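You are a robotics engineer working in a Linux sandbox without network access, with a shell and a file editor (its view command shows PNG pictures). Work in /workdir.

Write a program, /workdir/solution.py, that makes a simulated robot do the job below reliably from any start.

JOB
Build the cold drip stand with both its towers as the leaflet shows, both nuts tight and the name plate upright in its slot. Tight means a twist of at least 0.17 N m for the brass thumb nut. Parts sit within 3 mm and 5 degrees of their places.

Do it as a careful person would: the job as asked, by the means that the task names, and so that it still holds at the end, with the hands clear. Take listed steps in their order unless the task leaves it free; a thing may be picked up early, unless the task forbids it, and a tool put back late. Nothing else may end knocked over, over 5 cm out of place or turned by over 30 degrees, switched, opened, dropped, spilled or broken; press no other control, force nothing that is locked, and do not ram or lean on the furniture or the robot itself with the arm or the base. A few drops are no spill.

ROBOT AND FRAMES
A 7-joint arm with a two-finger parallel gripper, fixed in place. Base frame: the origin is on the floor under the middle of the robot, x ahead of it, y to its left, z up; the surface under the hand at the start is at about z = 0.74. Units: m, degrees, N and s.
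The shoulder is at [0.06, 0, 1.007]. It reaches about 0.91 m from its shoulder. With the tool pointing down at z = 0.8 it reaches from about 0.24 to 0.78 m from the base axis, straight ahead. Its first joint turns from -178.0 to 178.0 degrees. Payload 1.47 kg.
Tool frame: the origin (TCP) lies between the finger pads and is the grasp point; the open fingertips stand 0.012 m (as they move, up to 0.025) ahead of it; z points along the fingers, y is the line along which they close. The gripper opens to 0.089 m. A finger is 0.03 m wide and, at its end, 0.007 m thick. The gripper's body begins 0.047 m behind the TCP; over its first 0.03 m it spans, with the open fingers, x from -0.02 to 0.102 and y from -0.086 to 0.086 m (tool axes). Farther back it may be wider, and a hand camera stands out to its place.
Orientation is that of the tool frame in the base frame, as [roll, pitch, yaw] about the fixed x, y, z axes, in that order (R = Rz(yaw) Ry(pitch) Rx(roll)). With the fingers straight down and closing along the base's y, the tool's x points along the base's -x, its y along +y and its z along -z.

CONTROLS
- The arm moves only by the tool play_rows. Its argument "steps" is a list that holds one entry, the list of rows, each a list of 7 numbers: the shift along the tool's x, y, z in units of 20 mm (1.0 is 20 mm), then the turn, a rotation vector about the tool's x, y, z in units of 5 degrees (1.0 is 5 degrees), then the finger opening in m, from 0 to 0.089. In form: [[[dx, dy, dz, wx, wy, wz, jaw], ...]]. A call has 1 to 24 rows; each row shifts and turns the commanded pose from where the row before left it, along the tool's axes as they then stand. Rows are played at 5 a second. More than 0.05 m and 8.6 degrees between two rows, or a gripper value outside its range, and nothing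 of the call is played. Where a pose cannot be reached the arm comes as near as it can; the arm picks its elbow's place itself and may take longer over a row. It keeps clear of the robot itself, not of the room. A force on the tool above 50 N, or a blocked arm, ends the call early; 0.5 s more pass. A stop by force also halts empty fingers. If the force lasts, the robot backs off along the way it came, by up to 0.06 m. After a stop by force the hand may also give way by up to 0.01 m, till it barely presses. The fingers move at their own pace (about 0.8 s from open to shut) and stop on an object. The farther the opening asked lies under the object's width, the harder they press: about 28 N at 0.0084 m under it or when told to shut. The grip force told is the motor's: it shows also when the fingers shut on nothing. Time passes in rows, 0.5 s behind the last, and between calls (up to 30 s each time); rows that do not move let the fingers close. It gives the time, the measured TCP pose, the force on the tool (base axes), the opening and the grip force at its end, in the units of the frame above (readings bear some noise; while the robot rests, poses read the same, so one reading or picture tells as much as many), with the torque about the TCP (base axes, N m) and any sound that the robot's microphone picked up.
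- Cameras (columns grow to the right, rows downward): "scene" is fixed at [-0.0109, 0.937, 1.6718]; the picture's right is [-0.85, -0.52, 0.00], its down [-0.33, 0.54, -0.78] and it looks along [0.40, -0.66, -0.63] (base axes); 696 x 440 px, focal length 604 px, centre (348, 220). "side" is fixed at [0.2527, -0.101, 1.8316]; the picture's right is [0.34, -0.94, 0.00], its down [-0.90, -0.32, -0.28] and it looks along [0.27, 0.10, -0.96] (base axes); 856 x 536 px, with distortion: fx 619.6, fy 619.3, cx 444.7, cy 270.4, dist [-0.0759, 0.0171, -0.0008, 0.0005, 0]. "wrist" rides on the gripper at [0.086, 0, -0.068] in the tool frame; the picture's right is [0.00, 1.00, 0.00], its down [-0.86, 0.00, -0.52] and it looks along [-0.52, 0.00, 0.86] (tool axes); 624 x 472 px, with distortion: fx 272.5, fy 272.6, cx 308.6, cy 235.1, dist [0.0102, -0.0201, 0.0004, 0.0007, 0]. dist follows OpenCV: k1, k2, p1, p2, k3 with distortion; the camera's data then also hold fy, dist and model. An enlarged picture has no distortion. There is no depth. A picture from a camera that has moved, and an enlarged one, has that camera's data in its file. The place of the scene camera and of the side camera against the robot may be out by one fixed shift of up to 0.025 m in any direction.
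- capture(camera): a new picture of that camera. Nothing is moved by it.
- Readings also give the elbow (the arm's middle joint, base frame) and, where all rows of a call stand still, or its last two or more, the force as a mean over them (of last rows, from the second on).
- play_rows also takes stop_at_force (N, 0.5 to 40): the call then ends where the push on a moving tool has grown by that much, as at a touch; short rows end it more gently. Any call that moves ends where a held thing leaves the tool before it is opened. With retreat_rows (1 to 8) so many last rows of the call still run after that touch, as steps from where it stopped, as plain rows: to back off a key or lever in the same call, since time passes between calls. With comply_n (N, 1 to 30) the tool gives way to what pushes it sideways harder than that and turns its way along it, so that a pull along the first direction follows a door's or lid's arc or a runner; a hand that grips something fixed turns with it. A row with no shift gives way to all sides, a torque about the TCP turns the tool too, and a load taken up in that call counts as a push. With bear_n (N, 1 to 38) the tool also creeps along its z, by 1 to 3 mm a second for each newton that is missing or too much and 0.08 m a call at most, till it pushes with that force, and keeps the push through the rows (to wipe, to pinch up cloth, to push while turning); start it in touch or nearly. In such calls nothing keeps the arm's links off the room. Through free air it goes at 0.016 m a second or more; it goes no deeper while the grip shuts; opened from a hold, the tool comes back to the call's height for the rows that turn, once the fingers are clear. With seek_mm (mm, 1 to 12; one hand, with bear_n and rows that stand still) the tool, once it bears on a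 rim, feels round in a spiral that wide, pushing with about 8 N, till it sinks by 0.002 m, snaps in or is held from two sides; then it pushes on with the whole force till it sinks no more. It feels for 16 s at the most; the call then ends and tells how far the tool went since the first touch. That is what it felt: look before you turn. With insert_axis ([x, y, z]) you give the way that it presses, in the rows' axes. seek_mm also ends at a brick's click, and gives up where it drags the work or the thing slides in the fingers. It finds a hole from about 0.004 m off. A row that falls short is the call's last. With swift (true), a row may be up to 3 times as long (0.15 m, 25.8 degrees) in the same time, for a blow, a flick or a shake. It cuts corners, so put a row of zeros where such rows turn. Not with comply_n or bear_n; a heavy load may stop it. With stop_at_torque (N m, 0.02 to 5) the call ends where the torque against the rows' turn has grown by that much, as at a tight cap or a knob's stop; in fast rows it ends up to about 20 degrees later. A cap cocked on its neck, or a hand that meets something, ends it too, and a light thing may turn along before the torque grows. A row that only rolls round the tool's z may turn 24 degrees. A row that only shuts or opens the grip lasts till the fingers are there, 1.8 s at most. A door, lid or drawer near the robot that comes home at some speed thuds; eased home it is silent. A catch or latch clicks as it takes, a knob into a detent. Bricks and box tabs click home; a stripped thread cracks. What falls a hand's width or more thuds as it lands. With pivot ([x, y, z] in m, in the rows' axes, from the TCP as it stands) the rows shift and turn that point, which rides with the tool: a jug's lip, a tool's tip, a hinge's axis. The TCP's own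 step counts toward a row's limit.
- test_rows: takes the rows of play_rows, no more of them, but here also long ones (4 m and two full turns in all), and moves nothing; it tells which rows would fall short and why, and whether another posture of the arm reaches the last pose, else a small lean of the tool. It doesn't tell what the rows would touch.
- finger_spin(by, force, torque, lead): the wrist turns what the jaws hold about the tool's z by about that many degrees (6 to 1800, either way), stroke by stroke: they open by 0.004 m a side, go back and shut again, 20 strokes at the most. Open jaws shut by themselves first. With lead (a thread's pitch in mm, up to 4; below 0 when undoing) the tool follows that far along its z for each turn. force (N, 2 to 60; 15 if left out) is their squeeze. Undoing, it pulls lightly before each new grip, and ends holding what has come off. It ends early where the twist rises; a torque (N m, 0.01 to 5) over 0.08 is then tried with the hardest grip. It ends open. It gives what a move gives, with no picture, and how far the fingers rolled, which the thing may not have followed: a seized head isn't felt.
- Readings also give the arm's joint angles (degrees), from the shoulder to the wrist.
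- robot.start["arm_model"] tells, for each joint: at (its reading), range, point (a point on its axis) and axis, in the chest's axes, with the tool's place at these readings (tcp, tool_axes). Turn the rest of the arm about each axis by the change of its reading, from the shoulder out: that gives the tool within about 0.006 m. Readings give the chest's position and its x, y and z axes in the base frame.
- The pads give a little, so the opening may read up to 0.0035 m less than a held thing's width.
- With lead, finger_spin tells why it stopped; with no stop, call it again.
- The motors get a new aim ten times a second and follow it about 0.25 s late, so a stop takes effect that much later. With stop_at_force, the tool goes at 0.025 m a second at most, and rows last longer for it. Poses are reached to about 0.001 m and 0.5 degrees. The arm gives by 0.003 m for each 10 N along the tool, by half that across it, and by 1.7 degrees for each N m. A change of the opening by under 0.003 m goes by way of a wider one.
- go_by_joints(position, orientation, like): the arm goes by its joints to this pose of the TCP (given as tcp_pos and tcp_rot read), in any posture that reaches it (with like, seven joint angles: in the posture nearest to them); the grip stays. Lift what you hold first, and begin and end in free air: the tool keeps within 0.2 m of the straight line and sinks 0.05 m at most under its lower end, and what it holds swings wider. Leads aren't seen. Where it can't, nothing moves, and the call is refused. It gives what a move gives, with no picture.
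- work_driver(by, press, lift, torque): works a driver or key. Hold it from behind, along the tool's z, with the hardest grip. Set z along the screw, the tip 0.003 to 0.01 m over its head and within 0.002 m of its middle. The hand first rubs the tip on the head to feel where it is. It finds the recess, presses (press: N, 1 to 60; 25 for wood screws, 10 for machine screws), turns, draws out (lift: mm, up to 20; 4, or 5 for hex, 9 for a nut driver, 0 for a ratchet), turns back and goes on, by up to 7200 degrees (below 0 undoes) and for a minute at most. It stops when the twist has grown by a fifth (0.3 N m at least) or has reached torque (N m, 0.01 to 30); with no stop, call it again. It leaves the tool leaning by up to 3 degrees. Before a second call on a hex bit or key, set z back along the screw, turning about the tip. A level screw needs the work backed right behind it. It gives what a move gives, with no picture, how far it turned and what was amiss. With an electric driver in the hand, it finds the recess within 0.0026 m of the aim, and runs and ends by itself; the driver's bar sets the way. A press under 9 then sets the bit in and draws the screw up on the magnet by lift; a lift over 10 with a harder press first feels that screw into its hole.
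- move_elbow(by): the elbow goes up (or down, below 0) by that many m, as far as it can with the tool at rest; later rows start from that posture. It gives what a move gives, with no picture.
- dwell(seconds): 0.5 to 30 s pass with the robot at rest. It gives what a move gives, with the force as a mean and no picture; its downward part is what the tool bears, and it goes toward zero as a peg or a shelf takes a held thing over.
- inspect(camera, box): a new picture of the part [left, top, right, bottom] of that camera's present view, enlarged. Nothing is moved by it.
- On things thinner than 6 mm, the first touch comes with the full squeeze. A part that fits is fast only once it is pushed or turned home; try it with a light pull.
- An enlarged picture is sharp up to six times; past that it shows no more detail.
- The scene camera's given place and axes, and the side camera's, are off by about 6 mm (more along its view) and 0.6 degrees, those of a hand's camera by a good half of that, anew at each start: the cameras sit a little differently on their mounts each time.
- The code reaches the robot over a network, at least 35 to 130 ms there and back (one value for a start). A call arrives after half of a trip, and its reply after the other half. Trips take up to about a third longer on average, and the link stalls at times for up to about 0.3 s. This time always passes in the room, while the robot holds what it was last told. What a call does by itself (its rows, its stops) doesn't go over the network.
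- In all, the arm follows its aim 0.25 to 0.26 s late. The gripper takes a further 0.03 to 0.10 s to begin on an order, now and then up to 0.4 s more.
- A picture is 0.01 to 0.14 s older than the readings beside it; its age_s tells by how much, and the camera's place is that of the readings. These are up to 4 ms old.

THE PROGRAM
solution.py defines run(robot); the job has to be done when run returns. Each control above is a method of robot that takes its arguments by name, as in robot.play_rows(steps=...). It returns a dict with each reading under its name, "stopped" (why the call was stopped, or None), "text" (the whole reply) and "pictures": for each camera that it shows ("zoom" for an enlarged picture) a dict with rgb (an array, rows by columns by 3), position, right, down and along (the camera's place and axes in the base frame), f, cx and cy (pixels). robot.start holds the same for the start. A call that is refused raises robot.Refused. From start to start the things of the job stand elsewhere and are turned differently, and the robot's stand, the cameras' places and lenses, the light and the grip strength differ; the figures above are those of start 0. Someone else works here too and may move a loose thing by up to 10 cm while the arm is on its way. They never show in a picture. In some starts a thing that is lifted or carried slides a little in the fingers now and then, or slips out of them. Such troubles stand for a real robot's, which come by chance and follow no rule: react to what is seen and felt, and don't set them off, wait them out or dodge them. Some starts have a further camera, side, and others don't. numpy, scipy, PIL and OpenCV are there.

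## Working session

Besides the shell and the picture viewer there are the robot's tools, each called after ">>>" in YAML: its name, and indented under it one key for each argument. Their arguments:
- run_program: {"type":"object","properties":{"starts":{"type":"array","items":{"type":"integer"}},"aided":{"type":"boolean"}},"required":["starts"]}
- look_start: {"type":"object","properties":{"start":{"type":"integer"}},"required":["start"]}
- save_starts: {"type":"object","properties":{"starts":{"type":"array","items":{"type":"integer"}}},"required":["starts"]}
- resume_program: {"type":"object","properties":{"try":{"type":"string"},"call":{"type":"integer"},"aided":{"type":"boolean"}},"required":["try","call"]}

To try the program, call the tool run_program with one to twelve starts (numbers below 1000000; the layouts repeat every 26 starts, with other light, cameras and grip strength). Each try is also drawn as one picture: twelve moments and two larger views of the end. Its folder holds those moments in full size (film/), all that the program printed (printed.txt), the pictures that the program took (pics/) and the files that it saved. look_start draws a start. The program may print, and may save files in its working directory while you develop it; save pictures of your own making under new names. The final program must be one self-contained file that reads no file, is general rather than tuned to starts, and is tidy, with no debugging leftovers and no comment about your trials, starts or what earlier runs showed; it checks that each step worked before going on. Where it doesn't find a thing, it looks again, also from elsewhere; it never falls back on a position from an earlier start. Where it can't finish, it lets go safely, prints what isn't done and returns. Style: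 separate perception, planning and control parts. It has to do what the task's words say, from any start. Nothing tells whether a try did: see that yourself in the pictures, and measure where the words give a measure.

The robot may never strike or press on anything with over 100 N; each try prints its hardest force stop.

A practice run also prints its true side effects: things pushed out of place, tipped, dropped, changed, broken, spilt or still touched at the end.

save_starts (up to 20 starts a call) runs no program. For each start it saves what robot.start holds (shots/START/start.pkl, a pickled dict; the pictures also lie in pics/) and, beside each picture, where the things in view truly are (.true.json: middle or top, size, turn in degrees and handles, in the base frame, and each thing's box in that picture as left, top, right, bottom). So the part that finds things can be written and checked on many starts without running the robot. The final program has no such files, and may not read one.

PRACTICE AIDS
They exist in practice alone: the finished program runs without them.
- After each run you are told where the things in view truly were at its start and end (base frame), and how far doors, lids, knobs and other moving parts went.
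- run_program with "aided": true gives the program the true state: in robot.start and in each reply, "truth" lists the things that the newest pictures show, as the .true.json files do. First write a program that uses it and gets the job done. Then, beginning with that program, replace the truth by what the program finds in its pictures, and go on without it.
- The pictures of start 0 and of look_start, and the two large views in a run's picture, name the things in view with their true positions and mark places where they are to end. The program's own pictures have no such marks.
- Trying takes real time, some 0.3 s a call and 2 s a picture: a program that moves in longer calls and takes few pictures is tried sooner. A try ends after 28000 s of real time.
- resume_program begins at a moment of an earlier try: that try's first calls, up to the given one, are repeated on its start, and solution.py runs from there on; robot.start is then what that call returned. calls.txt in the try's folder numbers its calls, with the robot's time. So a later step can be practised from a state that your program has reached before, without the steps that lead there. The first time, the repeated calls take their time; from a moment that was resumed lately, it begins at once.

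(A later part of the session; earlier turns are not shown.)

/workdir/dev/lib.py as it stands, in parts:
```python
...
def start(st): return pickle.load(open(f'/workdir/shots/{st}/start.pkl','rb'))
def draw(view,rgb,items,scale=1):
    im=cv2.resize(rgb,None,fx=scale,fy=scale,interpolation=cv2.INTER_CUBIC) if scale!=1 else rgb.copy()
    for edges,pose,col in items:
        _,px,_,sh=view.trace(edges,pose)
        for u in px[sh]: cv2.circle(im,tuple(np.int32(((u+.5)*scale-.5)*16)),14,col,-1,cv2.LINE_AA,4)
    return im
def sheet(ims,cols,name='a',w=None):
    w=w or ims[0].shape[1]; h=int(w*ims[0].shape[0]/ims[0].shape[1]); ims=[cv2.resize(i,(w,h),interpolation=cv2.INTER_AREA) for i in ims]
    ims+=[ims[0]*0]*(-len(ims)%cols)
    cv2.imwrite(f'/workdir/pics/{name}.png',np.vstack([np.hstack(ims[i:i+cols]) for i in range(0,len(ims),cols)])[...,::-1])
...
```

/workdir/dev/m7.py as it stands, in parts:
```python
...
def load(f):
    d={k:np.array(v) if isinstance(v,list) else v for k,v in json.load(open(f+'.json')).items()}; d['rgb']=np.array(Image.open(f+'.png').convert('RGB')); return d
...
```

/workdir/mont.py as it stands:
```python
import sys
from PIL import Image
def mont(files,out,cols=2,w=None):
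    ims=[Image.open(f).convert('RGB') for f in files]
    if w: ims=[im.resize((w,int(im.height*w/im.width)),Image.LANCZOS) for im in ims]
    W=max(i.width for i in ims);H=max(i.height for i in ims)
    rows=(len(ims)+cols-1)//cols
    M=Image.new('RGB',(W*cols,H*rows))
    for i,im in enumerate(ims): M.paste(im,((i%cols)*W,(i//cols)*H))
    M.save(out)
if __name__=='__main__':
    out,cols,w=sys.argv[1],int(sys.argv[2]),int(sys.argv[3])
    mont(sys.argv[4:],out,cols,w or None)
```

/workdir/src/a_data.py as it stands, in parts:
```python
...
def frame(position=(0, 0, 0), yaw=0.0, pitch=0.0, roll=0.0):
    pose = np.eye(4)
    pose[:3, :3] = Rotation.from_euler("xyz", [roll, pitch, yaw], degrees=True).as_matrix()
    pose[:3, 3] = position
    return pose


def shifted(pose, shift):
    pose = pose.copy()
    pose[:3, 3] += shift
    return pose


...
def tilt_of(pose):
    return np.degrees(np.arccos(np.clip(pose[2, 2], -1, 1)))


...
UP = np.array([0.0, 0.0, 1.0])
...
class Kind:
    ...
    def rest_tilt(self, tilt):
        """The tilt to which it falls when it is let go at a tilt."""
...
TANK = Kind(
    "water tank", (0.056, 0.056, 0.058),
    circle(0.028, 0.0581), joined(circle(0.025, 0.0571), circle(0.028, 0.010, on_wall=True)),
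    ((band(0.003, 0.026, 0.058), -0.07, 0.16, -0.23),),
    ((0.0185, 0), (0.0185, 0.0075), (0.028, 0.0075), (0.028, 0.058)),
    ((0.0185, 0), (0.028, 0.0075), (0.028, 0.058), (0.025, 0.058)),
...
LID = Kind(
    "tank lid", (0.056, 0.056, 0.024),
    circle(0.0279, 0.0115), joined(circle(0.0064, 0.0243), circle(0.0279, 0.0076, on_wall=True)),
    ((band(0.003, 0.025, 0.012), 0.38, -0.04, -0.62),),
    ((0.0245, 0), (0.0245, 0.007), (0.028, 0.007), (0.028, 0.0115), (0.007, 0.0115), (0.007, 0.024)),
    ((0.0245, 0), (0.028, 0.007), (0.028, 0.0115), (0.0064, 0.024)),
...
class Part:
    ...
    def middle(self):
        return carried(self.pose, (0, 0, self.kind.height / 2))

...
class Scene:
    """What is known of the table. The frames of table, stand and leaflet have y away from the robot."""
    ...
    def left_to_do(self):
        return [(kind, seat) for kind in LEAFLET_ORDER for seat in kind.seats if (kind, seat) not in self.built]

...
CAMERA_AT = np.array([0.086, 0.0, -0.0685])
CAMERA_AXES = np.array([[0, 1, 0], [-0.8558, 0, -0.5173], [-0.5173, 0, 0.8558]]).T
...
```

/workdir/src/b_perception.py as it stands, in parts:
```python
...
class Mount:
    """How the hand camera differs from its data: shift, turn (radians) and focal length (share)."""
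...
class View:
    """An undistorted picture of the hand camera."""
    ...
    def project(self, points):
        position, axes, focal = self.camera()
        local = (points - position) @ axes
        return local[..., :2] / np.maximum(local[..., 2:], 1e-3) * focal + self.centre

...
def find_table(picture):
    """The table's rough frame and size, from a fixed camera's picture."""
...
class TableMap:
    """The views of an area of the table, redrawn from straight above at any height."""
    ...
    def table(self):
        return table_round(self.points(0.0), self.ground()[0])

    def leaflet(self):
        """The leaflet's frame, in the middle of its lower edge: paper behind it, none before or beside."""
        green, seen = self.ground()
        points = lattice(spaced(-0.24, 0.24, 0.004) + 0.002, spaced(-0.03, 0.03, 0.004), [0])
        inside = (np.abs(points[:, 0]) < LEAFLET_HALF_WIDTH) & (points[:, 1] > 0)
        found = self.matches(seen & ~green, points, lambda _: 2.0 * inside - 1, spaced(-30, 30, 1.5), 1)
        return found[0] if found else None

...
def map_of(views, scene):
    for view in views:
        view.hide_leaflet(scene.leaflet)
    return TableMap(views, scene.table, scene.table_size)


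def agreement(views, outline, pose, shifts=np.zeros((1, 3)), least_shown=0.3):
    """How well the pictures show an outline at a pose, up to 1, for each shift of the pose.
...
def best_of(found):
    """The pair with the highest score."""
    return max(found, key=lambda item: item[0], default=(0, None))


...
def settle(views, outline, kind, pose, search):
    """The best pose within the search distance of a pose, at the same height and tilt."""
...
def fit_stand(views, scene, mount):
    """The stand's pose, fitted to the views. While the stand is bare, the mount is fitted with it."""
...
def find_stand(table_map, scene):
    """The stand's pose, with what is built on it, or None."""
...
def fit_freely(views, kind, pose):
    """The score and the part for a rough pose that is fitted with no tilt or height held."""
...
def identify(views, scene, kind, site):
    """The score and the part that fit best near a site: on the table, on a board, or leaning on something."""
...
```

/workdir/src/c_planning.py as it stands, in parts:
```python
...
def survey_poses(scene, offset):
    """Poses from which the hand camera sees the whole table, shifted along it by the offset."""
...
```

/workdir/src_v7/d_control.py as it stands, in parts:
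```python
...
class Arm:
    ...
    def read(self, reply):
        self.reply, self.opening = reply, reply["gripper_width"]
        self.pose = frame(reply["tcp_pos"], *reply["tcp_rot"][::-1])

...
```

View /workdir/pics/a.png

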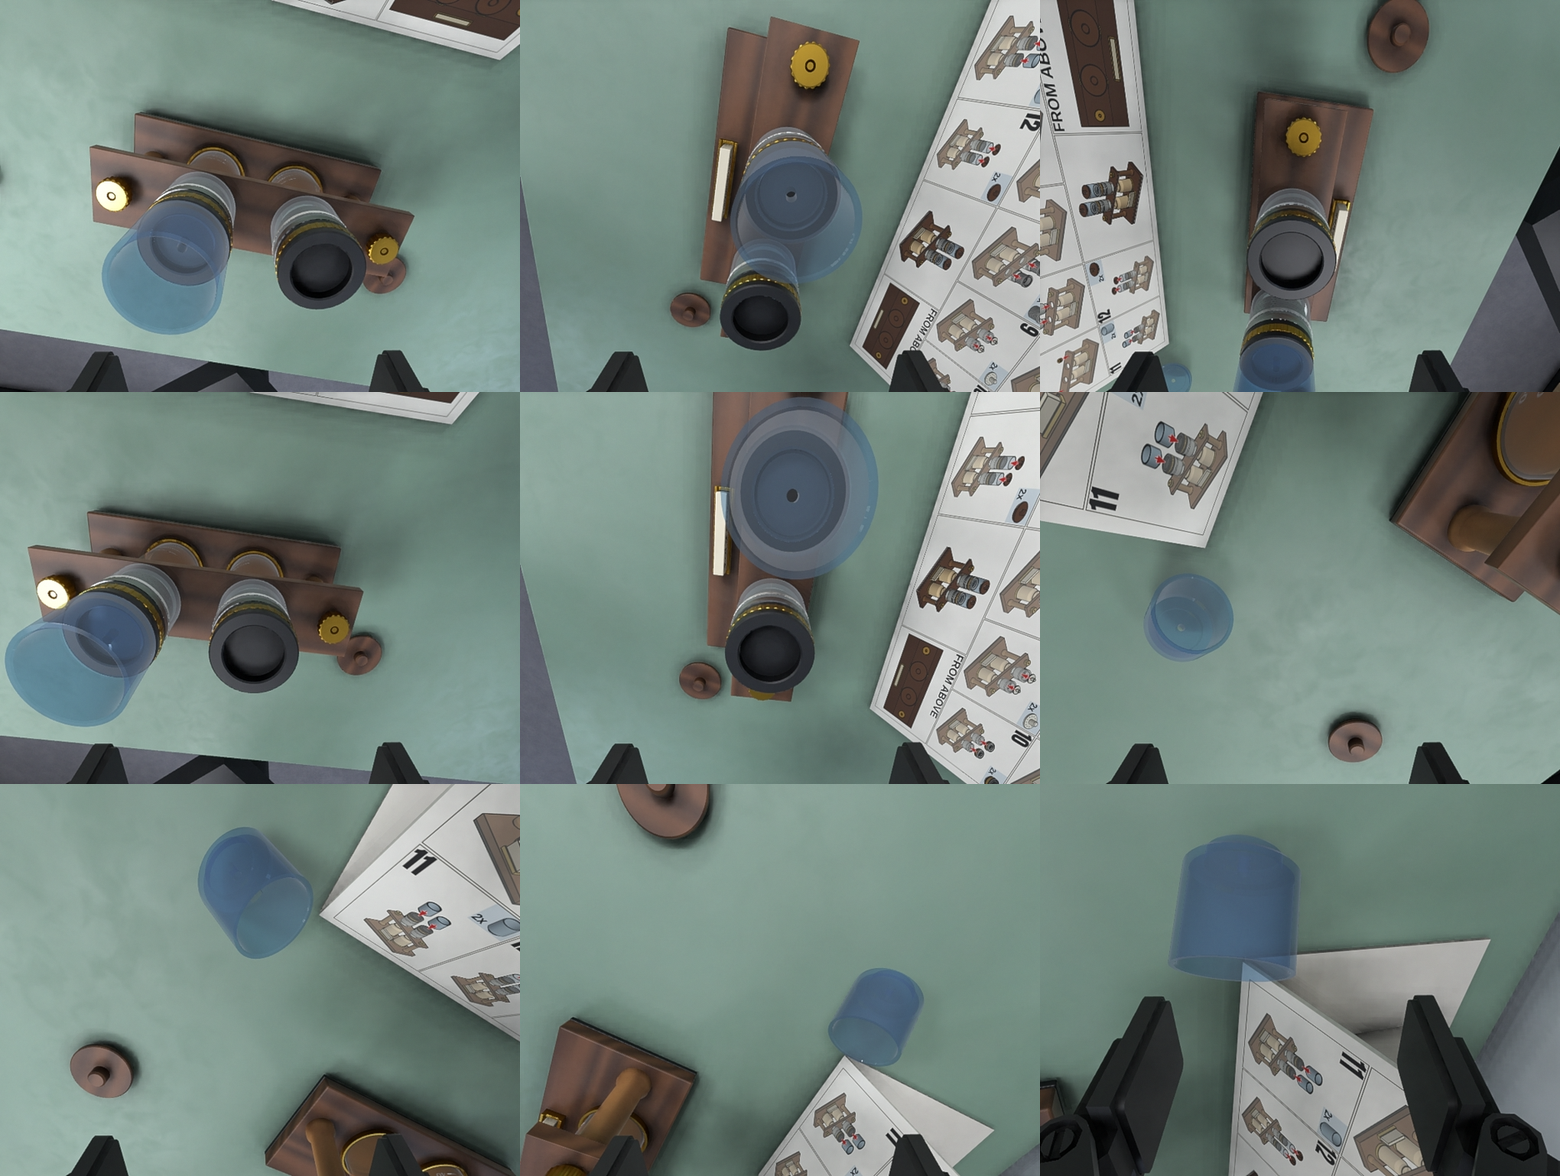

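```bash
cd /workdir; sed -n 1,480p src/a_data.py | grep -v "# DEV" | sed -n '12,60p;135,480p'
```

```text
from dataclasses import dataclass, field, replace
from functools import cache, cached_property
from typing import NamedTuple

import cv2
import numpy as np
from scipy import fft, ndimage
from scipy.optimize import least_squares
from scipy.spatial.transform import Rotation

# ======================================================================================
# Geometry
# ======================================================================================


def frame(position=(0, 0, 0), yaw=0.0, pitch=0.0, roll=0.0):
    pose = np.eye(4)
    pose[:3, :3] = Rotation.from_euler("xyz", [roll, pitch, yaw], degrees=True).as_matrix()
    pose[:3, 3] = position
    return pose


def shifted(pose, shift):
    pose = pose.copy()
    pose[:3, 3] += shift
    return pose


def raised(pose, height):
    return shifted(pose, (0, 0, height))


def carried(pose, points):
    return np.asarray(points) @ pose[:3, :3].T + pose[:3, 3]


def yaw_of(pose):
    return np.degrees(np.arctan2(-pose[0, 1], pose[1, 1]))


def tilt_of(pose):
    return np.degrees(np.arccos(np.clip(pose[2, 2], -1, 1)))


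def turn_between(a, b):
    """The rotation vector from one pose to another, in the axes of the first."""
    return Rotation.from_matrix(a[:3, :3].T @ b[:3, :3]).as_rotvec(degrees=True)


# ======================================================================================

TABLE_Z = 0.74
TOWER_X, ROD_X, SLOT_Y = 0.043, 0.108, -0.055
TOWERS, RODS = ((-TOWER_X, 0), (TOWER_X, 0)), ((-ROD_X, 0), (ROD_X, 0))
BASE_TOP, BASE_MIDDLE_Y, ROD_TOP = 0.024, -0.012, 0.147
ROD_AXES = np.concatenate([lattice([x], [y], spaced(0, ROD_TOP, 0.006)) for x, y in RODS])
LEAFLET_HALF_WIDTH, LEAFLET_TOP, LEAFLET_DEPTH = 0.21, (0.14, 0.27), 0.21
LEAFLET_SURFACE = np.array([(x, *(share * np.array(LEAFLET_TOP)))
                            for x in spaced(-LEAFLET_HALF_WIDTH, LEAFLET_HALF_WIDTH, 0.012)
                            for share in spaced(0, 1, 0.04)])


@dataclass(frozen=True, eq=False)
class Kind:
    """A kind of part. Its frame lies in the middle of its foot, with x along it if it is long."""
    name: str
    size: tuple         # length, breadth, height
    top: np.ndarray     # the level edges that are searched for, all at one height
    more: np.ndarray    # further edges that help to fit its pose
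    colours: tuple      # (points, red, blue, light): log ratios against the table's colour
    profile: tuple = ()  # radius and height of each corner of a round part's wall, from the foot up
    rims: tuple = ()    # radius and height of each circle that shows on it from some side
    balance: float = 0  # height of its centre of mass, where that isn't the middle of its surface
    least_score: float = 0.65  # how well its outline has to show in a close view
    width: float = 0    # between the finger pads
    span: float = 0     # the same along a long part, round its ends or through its holes
    bite: float = 0     # how far the fingertips reach under its top
    deep_bite: float = 0  # the same where it is only moved on the table
    seats: tuple = ()   # x, y in the stand's frame: x along the stand, y toward its back
    entry: float = 0    # height over the table of what it has to go into or onto
    seat: float = 0     # height of its foot over the table when it sits
    let_go: float = 0   # how far over its seat the lowering ends

    @property
    def height(self):
        return self.size[2]

    @property
    def is_round(self):
        return self.size[0] == self.size[1]

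    @property
    def waist(self):
        """The heights between which it is widest."""
        widest = [z for radius, z in self.profile if radius > self.size[0] / 2 - 0.001] or [0.010, self.height]
        margin = min(0.006, (widest[-1] - widest[0]) / 2)
        return widest[0] + margin, widest[-1] - margin

    def outline(self, eye):
        """The outline of the upright part, seen from above."""
        return shown_to(eye, joined(self.top, self.more))

    def contour(self, eye):
        """The outline of the part, seen from any side."""
        edge = joined(self.creases, *silhouettes(self.profile, eye))
        rays = eye - edge[:, 0]
        rays /= np.linalg.norm(rays, axis=1, keepdims=True)
        return edge[(self.depth(edge[:, 0] + np.geomspace(0.001, 0.08, 16)[:, None, None] * rays) < 0.0003).all(0)]

    def depth(self, points):
        """How deep points lie inside the part, below zero outside it."""
        x, y, z = np.moveaxis(points, -1, 0)
        if self.is_round:
            depth = np.interp(z, *np.transpose(self.profile)[::-1]) - np.hypot(x, y)
        else:
            depth = np.minimum(self.size[0] / 2 - np.abs(x), self.size[1] / 2 - np.abs(y))
        return np.minimum(depth, np.minimum(z, self.height - z))

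    @cached_property
    def creases(self):
        if self.is_round:
            return joined(*[circle(radius, z) for radius, z in self.rims])
        x, y = self.size[0] / 2, self.size[1] / 2
        feet = lattice((-x, x), (-y, y), [0])
        return joined(self.top, rectangle(x, -y, y, 0, 0.004), *[segment(p, p + self.height * UP, 0.002) for p in feet])

    @cached_property
    def surface(self):
        """Points on its top and its sides."""
        length, breadth, height = self.size
        if self.is_round:
            ends = np.array(self.profile + ((0, height),))
            rings = [start + share * (end - start) for start, end in zip(ends, ends[1:])
                     for share in spaced(0, 1, 0.008 / np.linalg.norm(end - start))[:-1]]
            return np.concatenate([ring_points(r, z, int(r * 800) + 1) for r, z in rings])
        points = lattice(*[spaced(-extent / 2, extent / 2, 0.008) for extent in (length, breadth)],
                         spaced(0, height, 0.008))
        return points[(np.abs(points) > np.array([length / 2, breadth / 2, height]) - 1e-6).any(1)]

    def width_at(self, height):
        """Its width between pads that grip it at a height, from the side or by its ends."""
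        x, _, z = self.surface.T
        return 2 * x[np.abs(z - height) < 0.012].max()

    def rest_tilt(self, tilt):
        """The tilt to which it falls when it is let go at a tilt."""
        _, y, z = self.surface.T
        angles = np.radians(np.arange(-1, 182))
        balance = self.balance or z.mean()
        heights = (np.outer(np.abs(np.sin(angles)), y) + np.outer(np.cos(angles), balance - z)).max(1)
        tilt = round(tilt)
        while step := heights[tilt:tilt + 3].argmin() - 1:
            tilt += int(step)
        return tilt


def band(inner, outer, z):
    return np.concatenate([ring_points(r, z, 16) for r in np.linspace(inner, outer, 3)])


def strips(half_length, ys, z):
    return lattice(np.linspace(-half_length, half_length, 16), ys, [z])


BASE = Kind(
    "base", (0.260, 0.115, BASE_TOP),
    rectangle(0.130, -0.0695, 0.0453, 0.0232, 0.004),
    joined(*[circle(r, 0.0312, x) for r in (0.030, 0.032) for x in (-TOWER_X, TOWER_X)],
           rectangle(0.039, -0.064, -0.046, 0.0327, 0.004)),
    ((strips(0.12, (-0.039, 0.039), BASE_TOP), 0.38, -0.04, -0.57),))
PLATE = Kind(
    "name plate", (0.072, 0.010, 0.033),
    rectangle(0.0358, -0.005, 0.005, 0.0328, 0.002), np.zeros((0, 3, 3)),
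    ((strips(0.03, (-0.002, 0, 0.002), 0.033), 0.17, 0.0, 0.39),),
    width=0.010, span=0.072, bite=0.020, deep_bite=0.025, seats=((0, SLOT_Y),), entry=0.034, seat=BASE_TOP)
CARAFE = Kind(
    "carafe", (0.056, 0.056, 0.075),
    circle(0.023, 0.075), joined(circle(0.0206, 0.075), circle(0.0277, 0.001)),
    ((band(0.003, 0.015, 0.075), 0.23, -0.15, -0.32), (band(0.020, 0.022, 0.075), 0.30, -0.18, -0.38)),
    ((0.028, 0), (0.028, 0.059), (0.023, 0.067), (0.023, 0.075)), ((0.0275, 0), (0.023, 0.075), (0.0206, 0.075)),
    least_score=0.4, width=0.056, bite=0.034, deep_bite=0.048, seats=TOWERS, entry=0.032, seat=BASE_TOP)
COLUMN = Kind(
    "column", (0.028, 0.028, 0.096),
    joined(circle(0.0139, 0.096), circle(0.0044, 0.0954)), circle(0.0139, 0.0, on_wall=True),
    ((band(0.008, 0.012, 0.096), 0.41, -0.17, -0.25),),
    ((0.014, 0), (0.014, 0.008), (0.0115, 0.014), (0.0115, 0.082), (0.014, 0.088), (0.014, 0.096)),
    ((0.0046, 0), (0.014, 0), (0.014, 0.096), (0.0046, 0.096)),
    width=0.027, bite=0.030, deep_bite=0.034, seats=RODS, entry=ROD_TOP, seat=BASE_TOP)
SHELF = Kind(
    "shelf", (0.260, 0.058, 0.012),
    joined(*[circle(0.0206, 0.012, x) for x in (-TOWER_X, TOWER_X)],
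           *[circle(0.0048, 0.012, x) for x in (-ROD_X, ROD_X)],
           rectangle(0.130, -0.029, 0.029, 0.012, 0.005)), np.zeros((0, 3, 3)),
    ((strips(0.12, (-0.025, 0.025), 0.012), 0.39, -0.04, -0.38),),
    width=0.058, span=0.045, bite=0.0105, deep_bite=0.0105, seats=((0, 0),), entry=ROD_TOP, seat=0.120)
NUT = Kind(
    "thumb nut", (0.024, 0.024, 0.016),
    joined(circle(0.0108, 0.016), circle(0.0033, 0.016)), circle(0.0112, 0.0035, on_wall=True),
    ((band(0.005, 0.009, 0.016), 0.32, -0.70, -0.05),),
    ((0.0087, 0), (0.0087, 0.0035), (0.0117, 0.0035), (0.0117, 0.015), (0.0108, 0.016)),
    ((0.0033, 0), (0.0087, 0), (0.0115, 0.004), (0.0108, 0.016), (0.0033, 0.016)),
    width=0.024, bite=0.012, deep_bite=0.013, seats=RODS, entry=ROD_TOP, seat=0.132, let_go=0.006)
GLASS = Kind(
    "brew glass", (0.056, 0.056, 0.068),
    circle(0.0283, 0.060), joined(circle(0.0281, 0.0643), circle(0.028, 0.0681), circle(0.028, 0.021, on_wall=True)),
    ((band(0.003, 0.020, 0.068), 0.04, 0.04, -0.09),),
    ((0.020, 0), (0.020, 0.020), (0.028, 0.020), (0.028, 0.068)),
    ((0.020, 0), (0.028, 0.020), (0.0283, 0.060), (0.0283, 0.0643), (0.028, 0.068)),
    balance=0.028, least_score=0.4, width=0.056, bite=0.032, deep_bite=0.040, seats=TOWERS, entry=0.132, seat=0.112)
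BASKET = Kind(
    "filter basket", (0.056, 0.056, 0.044),
    joined(circle(0.0281, 0.0442), circle(0.0213, 0.043)), circle(0.028, 0.0365, on_wall=True),
    ((band(0.024, 0.0265, 0.044), 0.13, 0.12, 0.20), (band(0.003, 0.018, 0.044), 0.13, 0.12, -0.79)),
    ((0.0225, 0), (0.024, 0.003), (0.024, 0.036), (0.028, 0.036), (0.028, 0.044)),
    ((0.0225, 0), (0.028, 0.036), (0.028, 0.044), (0.0213, 0.044)),
    width=0.056, bite=0.0075, deep_bite=0.024, seats=TOWERS, entry=0.180, seat=0.144)
DISC = Kind(
    "spreader disc", (0.041, 0.041, 0.017),
    circle(0.0204, 0.0035), circle(0.0056, 0.017),
    ((band(0.009, 0.018, 0.003), 0.15, 0.08, 0.37),),
    ((0.0204, 0), (0.0204, 0.0035), (0.006, 0.0035), (0.006, 0.017)),
    ((0.0204, 0), (0.0204, 0.0035), (0.0056, 0.017)),
    least_score=0.55, width=0.013, bite=0.010, deep_bite=0.012, seats=TOWERS, entry=0.188, seat=0.168, let_go=0.0145)
VALVE = Kind(
    "drip valve", (0.056, 0.056, 0.029),
    joined(circle(0.0278, 0.029), circle(0.0192, 0.0288)), circle(0.028, 0.0145, on_wall=True),
    ((band(0.022, 0.026, 0.029), 0.14, 0.12, -0.70), (band(0.003, 0.016, 0.029), 0.15, 0.12, -0.90)),
    ((0.0205, 0), (0.0205, 0.0075), (0.028, 0.0075), (0.028, 0.029)),
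    ((0.0205, 0), (0.028, 0.0075), (0.028, 0.0142), (0.028, 0.0222), (0.0278, 0.029), (0.0192, 0.029)),
    width=0.056, bite=0.018, deep_bite=0.024, seats=TOWERS, entry=0.188, seat=0.1805)
TANK = Kind(
    "water tank", (0.056, 0.056, 0.058),
    circle(0.028, 0.0581), joined(circle(0.025, 0.0571), circle(0.028, 0.010, on_wall=True)),
    ((band(0.003, 0.026, 0.058), -0.07, 0.16, -0.23),),
    ((0.0185, 0), (0.0185, 0.0075), (0.028, 0.0075), (0.028, 0.058)),
    ((0.0185, 0), (0.028, 0.0075), (0.028, 0.058), (0.025, 0.058)),
    least_score=0.4, width=0.056, bite=0.032, deep_bite=0.040, seats=TOWERS, entry=0.2095, seat=0.202)
LID = Kind(
    "tank lid", (0.056, 0.056, 0.024),
    circle(0.0279, 0.0115), joined(circle(0.0064, 0.0243), circle(0.0279, 0.0076, on_wall=True)),
    ((band(0.003, 0.025, 0.012), 0.38, -0.04, -0.62),),
    ((0.0245, 0), (0.0245, 0.007), (0.028, 0.007), (0.028, 0.0115), (0.007, 0.0115), (0.007, 0.024)),
    ((0.0245, 0), (0.028, 0.007), (0.028, 0.0115), (0.0064, 0.024)),
    width=0.016, bite=0.010, deep_bite=0.010, seats=TOWERS, entry=0.260, seat=0.253)
LEAFLET_ORDER = (PLATE, CARAFE, COLUMN, SHELF, NUT, GLASS, BASKET, DISC, VALVE, TANK, LID)


@dataclass(eq=False)
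class Part:
    kind: Kind
    pose: np.ndarray

    @property
    def points(self):
        return carried(self.pose, self.kind.surface)

    @property
    def middle(self):
        return carried(self.pose, (0, 0, self.kind.height / 2))

    @property
    def top(self):
        return self.points[:, 2].max()

    @property
    def bottom(self):
        return self.points[:, 2].min()

    @property
    def has_fallen(self):
        return tilt_of(self.pose) > 25 and self.kind is not SHELF

    @property
    def is_on_stand(self):
        return self.bottom > TABLE_Z + BASE_TOP - 0.005

    def settled(self, level=TABLE_Z):
        """The part as it comes to rest when it is let go on a level surface."""
        tilt, points = tilt_of(self.pose), self.points
        rest, axis = self.kind.rest_tilt(tilt), np.cross(UP, self.pose[:3, 2])
        turn = frame(points[points[:, 2].argmin()])
        turn[:3, :3] = Rotation.from_rotvec(axis / (np.linalg.norm(axis) + 1e-9) * (rest - tilt), True).as_matrix()
        pose = turn @ shifted(self.pose, -turn[:3, 3])
        return Part(self.kind, raised(pose, level - Part(self.kind, pose).bottom) if rest else standing(pose, level))

    def flipped(self):
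        return Part(self.kind, self.pose @ frame((0, 0, self.kind.height), roll=180))

    def gap_to(self, points):
        """Distance of points from the cylinder or box around the part, below zero inside it."""
        half = np.array(self.kind.size) / 2
        local = np.abs(carried(np.linalg.inv(self.pose), points) - (0, 0, half[2]))
        if self.kind.is_round:
            local, half = np.stack([np.hypot(local[..., 0], local[..., 1]), local[..., 2]], -1), half[1:]
        return np.linalg.norm(np.maximum(local - half, 0), axis=-1) + np.minimum((local - half).max(-1), 0)


@dataclass
class Scene:
    """What is known of the table. The frames of table, stand and leaflet have y away from the robot."""
    table: np.ndarray
    table_size: tuple
    stand: np.ndarray = None
    leaflet: np.ndarray = None
    loose: list = field(default_factory=list)
    built: list = field(default_factory=list)   # (kind, seat) of what sits on the stand

    def seat_pose(self, kind, seat):
        return self.stand @ frame((*seat, kind.seat))

    def base(self):
        return Part(BASE, self.stand @ frame((0, BASE_MIDDLE_Y, 0)))

    def built_parts(self):
        return [Part(kind, self.seat_pose(kind, seat)) for kind, seat in self.built]

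    def left_to_do(self):
        return [(kind, seat) for kind in LEAFLET_ORDER for seat in kind.seats if (kind, seat) not in self.built]

    def missing(self):
        """The kinds, one for each part, that are neither built in nor known to lie about."""
        needed = Counter(kind for kind, _ in self.left_to_do())
        return list((needed - Counter(part.kind for part in self.loose)).elements())

    def known(self):
        return [self.base()] + self.built_parts() + self.loose

    def points(self):
        """Points on all that stands on the table."""
        return np.concatenate([carried(self.leaflet, LEAFLET_SURFACE), carried(self.stand, ROD_AXES)]
                              + [part.points for part in self.known()])

    def gap_round(self, part):
        """The distance of a part from all that stands on the table, below zero where they would overlap."""
        inside = max(other.kind.depth(carried(np.linalg.inv(other.pose), part.middle)) for other in self.known())
        return -max(inside, part.kind.depth(carried(np.linalg.inv(part.pose), self.points())).max())

    def boards(self):
        """The parts with a level top that is large enough for another part to rest on."""
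        return [part for part in self.known() if part.kind in (BASE, SHELF) and tilt_of(part.pose) < 3]

    def landed(self, kind, seat):
        """The loose part that has come to rest in its seat or just over it, or None."""
        return next((part for part in self.loose if part.kind is kind and part.is_on_stand and not part.has_fallen
                     and apart(part.pose, self.seat_pose(kind, seat)) < 0.012), None)

    def without(self, *parts):
        return replace(self, loose=[part for part in self.loose if part not in parts])

    def on_table(self, points, margin=0.0):
        local = carried(np.linalg.inv(self.table), points)[..., :2]
        return (np.abs(local) <= np.array(self.table_size) / 2 - margin).all(-1)


# ======================================================================================
# The robot
# ======================================================================================

SHOULDER = np.array([0.06, 0.0, 1.007])
UPPER_ARM, FOREARM, FOREARM_KINK = 0.2977, 0.3512, np.radians(12.75)
WRIST_BACK, WRIST_ASIDE = 0.247, 0.076
STRUT_ASIDE, STRUT_LENGTH = 0.060, 0.16     # the forearm reaches the wrist by a strut on its right
WIDEST = 0.089
PAD_HALF_WIDTH = 0.015
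CAMERA_AT = np.array([0.086, 0.0, -0.0685])
CAMERA_AXES = np.array([[0, 1, 0], [-0.8558, 0, -0.5173], [-0.5173, 0, 0.8558]]).T


def tool_pose(position, yaw, lean=0.0, roll=0.0):
    """Fingers down, the camera on the side of the yaw, and the fingers swung that way by the lean."""
    return frame(position, yaw, -lean, 180 + roll)


def fingertip(opening):
    """How far the fingertips stand ahead of the TCP."""
    return np.sqrt(0.055 ** 2 - (opening / 2 - 0.009) ** 2) - 0.030


def finger_boxes(opening):
    """One finger, as boxes [low corner, high corner] in the tool frame. The other is its mirror."""
    tip, y = fingertip(opening), opening / 2
    return np.array([
        [[-0.015, y, tip - 0.045], [0.015, y + 0.007, tip]],
        [[-0.010, y, tip - 0.048], [0.010, y + 0.014, tip - 0.008]],
        [[-0.015, y, tip - 0.060], [0.015, y + 0.029, tip - 0.036]],
        [[-0.012, y, -0.095], [0.012, y + 0.048, -0.030 - 0.35 * opening]]])


PALM_BOXES = np.array([
    [[-0.024, -0.052, -0.080], [0.030, 0.052, -0.047]],
    [[-0.040, -0.052, -0.170], [0.040, 0.052, -0.075]],
    [[-0.058, -0.019, -0.138], [-0.030, 0.019, -0.090]],
    [[0.030, -0.020, -0.110], [0.115, 0.020, -0.058]]])
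```

```bash
cd /workdir; cat src/d_control.py | grep -v "# DEV"
```

```text
# ======================================================================================
# Control
# ======================================================================================

SURVEY_BOX, CLOSE_BOX = [104, 0, 520, 314], [130, 125, 490, 397]
SQUEEZE = 0.012         # by how much the opening asked lies under a held part's width
NUT_PITCH_MM, NUT_TORQUE = 1.0, 0.22


class Mishap(Exception):
    """A step didn't work, but may if it is tried again."""


class Shortfall(Mishap):
    """The arm stopped short of where it was going."""


def line(start, goal, step=0.04, turn_step=8.0):
    """Evenly spaced poses after the start, up to the goal."""
    shift, turn = goal[:3, 3] - start[:3, 3], turn_between(start, goal)
    count = int(max(np.linalg.norm(shift) / step, np.linalg.norm(turn) / turn_step)) + 1
    poses = [shifted(start, shift * (i + 1) / count) for i in range(count)]
    for i, pose in enumerate(poses):
        pose[:3, :3] = start[:3, :3] @ Rotation.from_rotvec(turn * (i + 1) / count, degrees=True).as_matrix()
    return poses


class Aim:
    """A Kalman filter for the robot's commanded pose: rows shift it, and readings scatter about it."""
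    SCATTER = np.diag([0.001] * 3 + [0.004] * 3) ** 2

    def __init__(self, pose):
        self.pose, self.doubt = pose, 2 * self.SCATTER

    def follow(self, goal, measured):
        x, y, z = goal[:3, 3] - self.pose[:3, 3]
        lever = np.eye(6)
        lever[:3, 3:] = [[0, z, -y], [-z, 0, x], [y, -x, 0]]
        doubt = lever @ self.doubt @ lever.T + 0.02 * self.SCATTER
        gain = doubt @ np.linalg.inv(doubt + self.SCATTER)
        error = gain @ np.r_[measured[:3, 3] - goal[:3, 3],
                             Rotation.from_matrix(measured[:3, :3] @ goal[:3, :3].T).as_rotvec()]
        self.pose, self.doubt = shifted(goal, error[:3]), doubt - gain @ doubt
        self.pose[:3, :3] = Rotation.from_rotvec(error[3:]).as_matrix() @ goal[:3, :3]

    def halt(self, measured):
        """Takes the measured position as the commanded one, as after a stop on a straight way."""
        self.pose = shifted(self.pose, measured[:3, 3] - self.pose[:3, 3])
        self.doubt[:3, :3] += self.SCATTER[:3, :3]


class Arm:
    def __init__(self, robot):
        self.robot, self.mount = robot, Mount()
        self.hand, self.jaw = Hand(WIDEST), WIDEST
        self.read(robot.start)
        self.aim = Aim(self.pose)

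    def read(self, reply):
        self.reply, self.opening = reply, reply["gripper_width"]
        self.pose = frame(reply["tcp_pos"], *reply["tcp_rot"][::-1])

    def look(self, box):
        picture = self.robot.inspect(camera="wrist", box=box)["pictures"]["zoom"]
        return View(picture, self.pose, self.opening, self.mount)

    def play(self, poses, **options):
        """Moves through the poses, and tells whether the last was reached without a stop."""
        for first in range(0, len(poses), 24):
            batch = poses[first:first + 24]
            rows = [np.r_[(np.linalg.inv(a) @ b)[:3, 3] / 0.02, turn_between(a, b) / 5, self.jaw].tolist()
                    for a, b in zip([self.aim.pose] + batch, batch)]
            self.read(self.robot.play_rows(steps=[rows], **options))
            if (self.reply["stopped"] or np.linalg.norm(self.pose[:3, 3] - batch[-1][:3, 3]) > 0.008
                    or np.linalg.norm(turn_between(self.pose, batch[-1])) > 4):
                if "stop_at_force" in options:
                    self.aim.halt(self.pose)
                else:
                    self.aim = Aim(self.pose)
                return False
            if first + 24 < len(poses):
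                self.aim.pose = batch[-1]
            else:
                self.aim.follow(batch[-1], self.pose)
        return True

    def travel(self, legs):
        """Moves along the legs, with a short rest after each so that no corner is cut."""
        poses = []
        for leg in legs:
            if len(leg) > 2 or not np.allclose(leg[0], leg[1], atol=0.001):
                poses += [pose for a, b in zip(leg, leg[1:]) for pose in line(a, b)] + [leg[-1]]
        arrived = self.play(poses or [legs[-1][-1]])
        self.check_hold()
        if not arrived:
            raise Shortfall(f"the arm didn't get where it was going ({self.reply['stopped']})")

    def rise(self, height, step=0.015):
        goal = raised(self.aim.pose, height)
        self.play(line(self.aim.pose, goal, step) + [goal])

    def rise_over(self, part):
        """Goes straight up until the hand is clear of a part's top."""
        self.rise(self.hand.above(self.pose, part.top + LOOK_AHEAD)[2, 3] - self.pose[2, 3])

    def feel_toward(self, goal, force):
        """Goes straight from the measured pose to the goal, and tells whether something was touched before it."""
        self.aim = Aim(self.pose)
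        return not self.play(line(self.pose, goal, 0.006), stop_at_force=force, comply_n=20)

    def line_up(self, goal):
        """Comes down toward a goal in short steps, until the reading shows no level error."""
        self.play(line(self.aim.pose, raised(goal, 0.009), 0.008))
        for height in spaced(0.0075, 0, 0.0015):
            self.feel_toward(raised(goal, height), 5)
            if apart(self.pose, goal) < 0.0004:
                break

    def seek(self):
        """Bears down on a rim and feels round until the held part sinks."""
        self.play([self.aim.pose] * 3, bear_n=8, seek_mm=4)
        self.aim = Aim(self.pose)

    def wipe(self, shift, force):
        """Moves level by the shift, and keeps bearing down on what the fingers touch."""
        poses = [self.aim.pose] * 3 + line(self.aim.pose, shifted(self.aim.pose, shift), np.linalg.norm(shift) / 20)
        self.play(poses, bear_n=force, insert_axis=(-UP @ self.pose[:3, :3]).tolist())
        self.aim = Aim(self.pose)

    def has_strayed(self):
        """Whether the wrist has flipped over, or the elbow has swung aside while nothing is held."""
        _, _, swing, _, roll, bend, _ = self.reply["joint angles"]
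        return bend < 0 or abs(roll) > 110 or (self.hand.kind is None and abs(swing) > 30)

    def straighten(self):
        """Takes up the usual posture, with the tool where it is."""
        joints, way = self.reply["joint angles"], polar(self.pose)
        with suppress(self.robot.Refused):
            self.read(self.robot.go_by_joints(position=self.reply["tcp_pos"], orientation=self.reply["tcp_rot"],
                                              like=[way.bearing, joints[1], 0, joints[3], 0, 90, -way.twist]))
            self.aim = Aim(self.pose)

    def set_jaw(self, opening):
        self.jaw = float(np.clip(opening, 0, WIDEST))
        self.play([self.aim.pose])

    def grip(self, width):
        """Shuts the fingers, and tells whether they hold something of that width."""
        self.set_jaw(width - SQUEEZE)
        return -0.004 < self.opening - width < 0.003

    def release(self, opening):
        self.hand = Hand(min(opening, WIDEST))
        self.set_jaw(opening)

    def held(self):
        return Part(self.hand.kind, self.pose @ self.hand.hold)

    def check_hold(self):
        if self.hand.kind is not None and self.opening < self.jaw + 0.003:
            name, self.hand = self.hand.kind.name, Hand(self.jaw)
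            raise Mishap(f"the {name} slipped out of the fingers")

    def spin_nut(self):
        """Runs the held nut down its thread until the twist rises. The fingers end open."""
        self.hand = Hand(NUT.width + RELEASE_PLAY)
        self.jaw = self.hand.opening
        for _ in range(5):
            self.read(self.robot.finger_spin(by=1800, force=15, torque=NUT_TORQUE, lead=NUT_PITCH_MM))
            if self.reply["stopped"]:
                break
        self.aim = Aim(self.pose)

    def twist_nut(self):
        """Turns the gripped nut in small steps until it is tight, and gives the twist that it took."""
        twists = []
        for _ in range(40):
            self.play([self.aim.pose @ frame(yaw=1.5)])
            twists.append(self.reply["moment"][2])
            if len(twists) >= 3 and np.mean(twists[-3:]) >= NUT_TORQUE:
                break
        return np.convolve(twists, np.ones(3) / 3, "valid").max()
```

```bash
cd /workdir; cat >> dev/lib.py <<'EOF'

def picviews(run,mount=None,opening=.089):
    """views of a stripped run, by picture number"""
    out={}; mount=mount or Mount()
    class Lazy(dict):
        def __missing__(s,n):
            f='/workdir/runs/%s/pics/%03d_zoom'%(run,n); d=json.load(open(f+'.json')); d['rgb']=cv2.imread(f+'.png')[...,::-1].copy()
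            ax=np.stack([d['right'],d['down'],d['along']],1); u,_,vt=np.linalg.svd(ax@CAMERA_AXES.T); T=np.eye(4); T[:3,:3]=u@vt
            T[:3,3]=np.array(d['position'])-T[:3,:3]@CAMERA_AT
            v=View(d,T,opening,mount); v.rgb=d['rgb']; s[n]=v; return v
    nums=sorted(int(f.split('/')[-1][:-9]) for f in glob.glob('/workdir/runs/%s/pics/*_zoom.png'%run))
    return Lazy(),nums,mount
def first_scene(run,st):
    V,nums,mount=picviews(run)
    sc=Scene(*find_table(start(st%26)['pictures']['scene'])); n=len(survey_poses(sc,0.0)); survey=[V[k] for k in nums[:n]]
    sc.table,sc.table_size=TableMap(survey,sc.table,np.add(sc.table_size,0.1)).table()
    sc.leaflet=TableMap(survey,sc.table,sc.table_size).leaflet()
    sc.stand=find_stand(map_of(survey,sc),sc); sc.stand=fit_stand(survey,sc,mount); sc.stand=fit_stand(survey+[V[k] for k in nums[n:n+3]],sc,mount)
    return V,nums,sc
EOF
cat > /tmp/r1.py <<'EOF'
exec(open('/workdir/dev/lib.py').read())
V,nums,sc=first_scene('039_start142',142)
print(sc.stand[:2,3],V[nums[0]].mount.error*1000)
sc.built=sc.left_to_do()[:-4]+[sc.left_to_do()[-4]]
sc.loose=[Part(LID,frame((.094,.638,.74))),Part(LID,frame((.43,.26,.74)))]
print([TANK.rest_tilt(t) for t in range(0,181,10)])
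views=[V[k] for k in (743,745,747)]
s,p=identify(views,sc,TANK,np.array([.268,.74,.77])); print(s,p.middle,tilt_of(p.pose),p.bottom)
v=V[750]; pose=settle([v],TANK.contour,TANK,p.pose,.008); print(agreement([v],TANK.contour,pose),agreement([v],TANK.contour,p.pose),Part(TANK,pose).middle)
s2,p2=fit_freely([v],TANK,pose); print(s2,p2.middle,tilt_of(p2.pose))
sheet([draw(w,w.rgb,[(TANK.contour,p.pose,(255,0,0))]) for w in views]+[draw(v,v.rgb,[(TANK.contour,pose,(255,0,0))])],2,w=620)
EOF
python3 /tmp/r1.py
```

```text
    stand scores [np.float64(0.79), np.float64(0.23), np.float64(0.3), np.float64(0.79), np.float64(0.58), np.float64(0.15)]
[0.35 0.45] [ 2.73 -0.4  -6.9  -3.6   1.55  4.06  1.6 ]
[0, 0, 0, 0, 38, 90, 90, 90, 90, 90, 90, 90, 90, 90, 180, 180, 180, 180, 180]
    lying water tank [268. 740. 770.] 0.72/38 [267. 742. 774.] | -
0.7180725745513903 [0.27 0.74 0.77] 38.000000005453884 0.74
[0.33] [0.24] [0.27 0.74 0.77]
0.2445247077505122 [0.27 0.74 0.77] 39.697695934450024
```

View /workdir/pics/a.png

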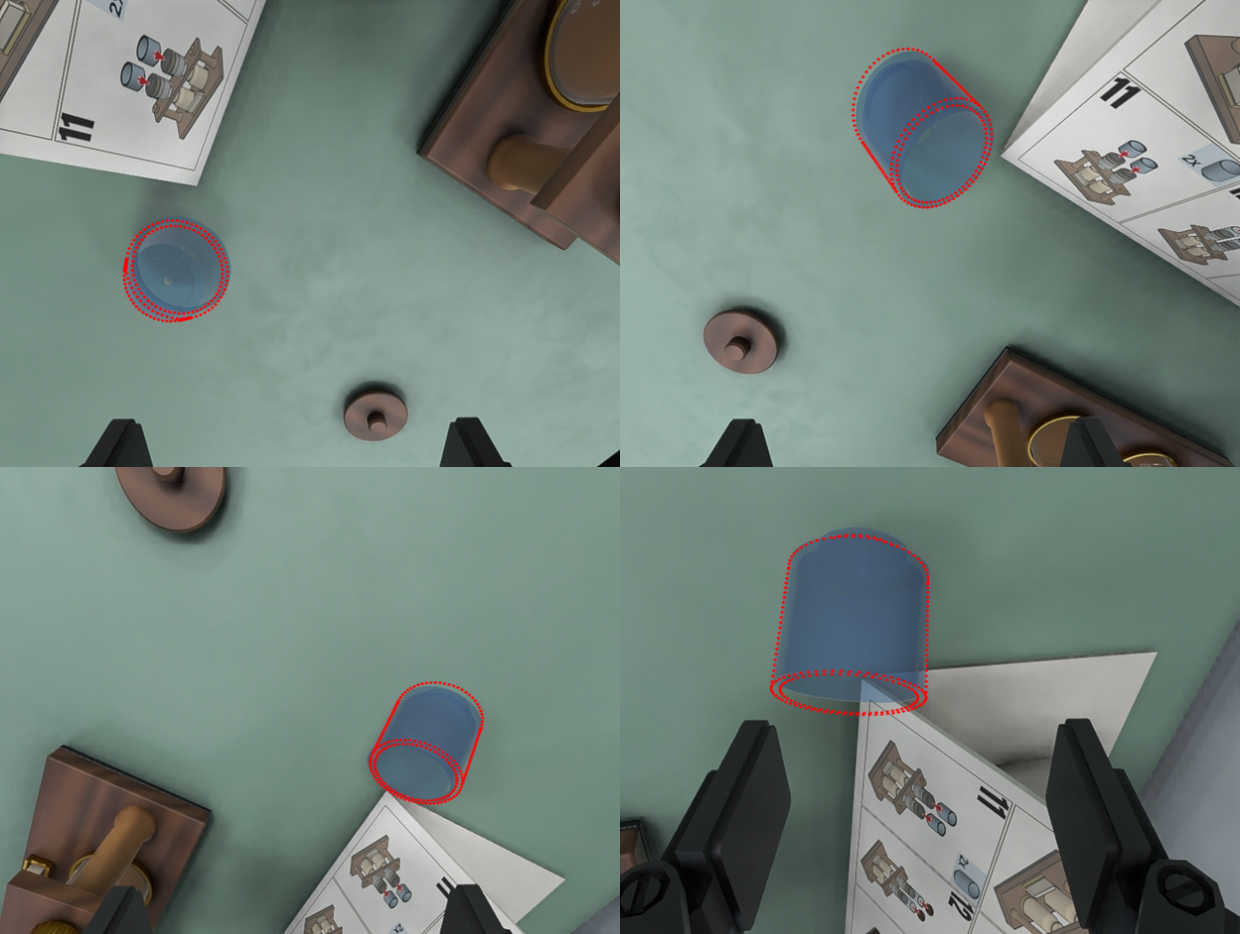

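```bash
cd /workdir; cat >> /tmp/r1.py <<'EOF'
np.set_printoptions(precision=1)
allv=views+[v]
mid=frame((0,0,.029)); ax=np.cross(UP,p.pose[:3,2]); ax/=np.linalg.norm(ax); best=[]
for dt in (-4,0,3,6,9,12):
  for dy in (-8,0,8):
    T=frame(p.middle); T[:3,:3]=(Rotation.from_rotvec(UP*dy,True)*Rotation.from_rotvec(ax*dt,True)).as_matrix(); P=T@shifted(p.pose,-p.middle)
    s3,q=fit_freely(allv,TANK,P); best.append((s3,q)); print(dt,dy,'%.2f'%s3,q.middle*1000,'%.1f'%tilt_of(q.pose),'%.1f'%(q.bottom*1000),[round(agreement([w],TANK.contour,q.pose)[0],2) for w in allv])
q=best_of(best)[1]
def crop(w,q):
    c=w.project(q.middle[None])[0].astype(int); im=draw(w,w.rgb,[(TANK.contour,q.pose,(255,0,0))],3); h=120
    return cv2.getRectSubPix(im,(h*6,h*6),(float(c[0]*3),float(c[1]*3)))
sheet([crop(w,q) for w in allv],2,w=600)
EOF
python3 /tmp/r1.py | tail -18; python3 mont.py pics/b.png 3 520 $(ls runs/039_start150/pics/*.png | tail -6)
```

```text
-4 -8 0.44 [267.5 740.7 773.1] 33.8 738.7 [np.float64(0.55), np.float64(0.51), np.float64(0.48), np.float64(0.22)]
-4 0 0.42 [267.  741.1 775.5] 36.5 741.2 [np.float64(0.55), np.float64(0.49), np.float64(0.44), np.float64(0.23)]
-4 8 0.40 [267.6 740.5 773.5] 34.2 739.1 [np.float64(0.52), np.float64(0.55), np.float64(0.39), np.float64(0.17)]
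0 -8 0.44 [266.8 741.  774. ] 39.4 739.7 [np.float64(0.54), np.float64(0.43), np.float64(0.52), np.float64(0.28)]
0 0 0.65 [267.4 740.9 773.2] 42.4 738.4 [np.float64(0.79), np.float64(0.63), np.float64(0.63), np.float64(0.58)]
0 8 0.45 [267.5 741.2 774.6] 39.5 740.2 [np.float64(0.58), np.float64(0.47), np.float64(0.47), np.float64(0.28)]
3 -8 0.65 [267.4 740.8 773. ] 42.9 738.3 [np.float64(0.81), np.float64(0.62), np.float64(0.63), np.float64(0.57)]
3 0 0.70 [267.4 740.7 773. ] 43.6 738.1 [np.float64(0.86), np.float64(0.66), np.float64(0.68), np.float64(0.66)]
3 8 0.54 [267.5 740.9 773.8] 41.9 739.2 [np.float64(0.66), np.float64(0.55), np.float64(0.53), np.float64(0.44)]
6 -8 0.68 [267.4 740.8 773.1] 43.5 738.3 [np.float64(0.84), np.float64(0.64), np.float64(0.66), np.float64(0.65)]
6 0 0.70 [267.5 740.7 773. ] 43.6 738.1 [np.float64(0.86), np.float64(0.66), np.float64(0.68), np.float64(0.66)]
6 8 0.56 [267.8 740.9 773.1] 43.1 738.3 [np.float64(0.65), np.float64(0.53), np.float64(0.6), np.float64(0.5)]
9 -8 0.49 [266.9 739.9 773.2] 45.0 738.2 [np.float64(0.54), np.float64(0.53), np.float64(0.57), np.float64(0.4)]
9 0 0.70 [267.5 740.7 773. ] 43.6 738.1 [np.float64(0.86), np.float64(0.66), np.float64(0.68), np.float64(0.66)]
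9 8 0.49 [268.4 740.7 772.7] 44.1 737.8 [np.float64(0.53), np.float64(0.53), np.float64(0.59), np.float64(0.42)]
12 -8 0.49 [267.  739.5 773.2] 46.2 738.2 [np.float64(0.55), np.float64(0.53), np.float64(0.55), np.float64(0.41)]
12 0 0.70 [267.5 740.7 773. ] 43.6 738.1 [np.float64(0.85), np.float64(0.66), np.float64(0.68), np.float64(0.67)]
12 8 0.48 [268.6 740.3 772.1] 45.8 737.1 [np.float64(0.54), np.float64(0.55), np.float64(0.64), np.float64(0.43)]
```

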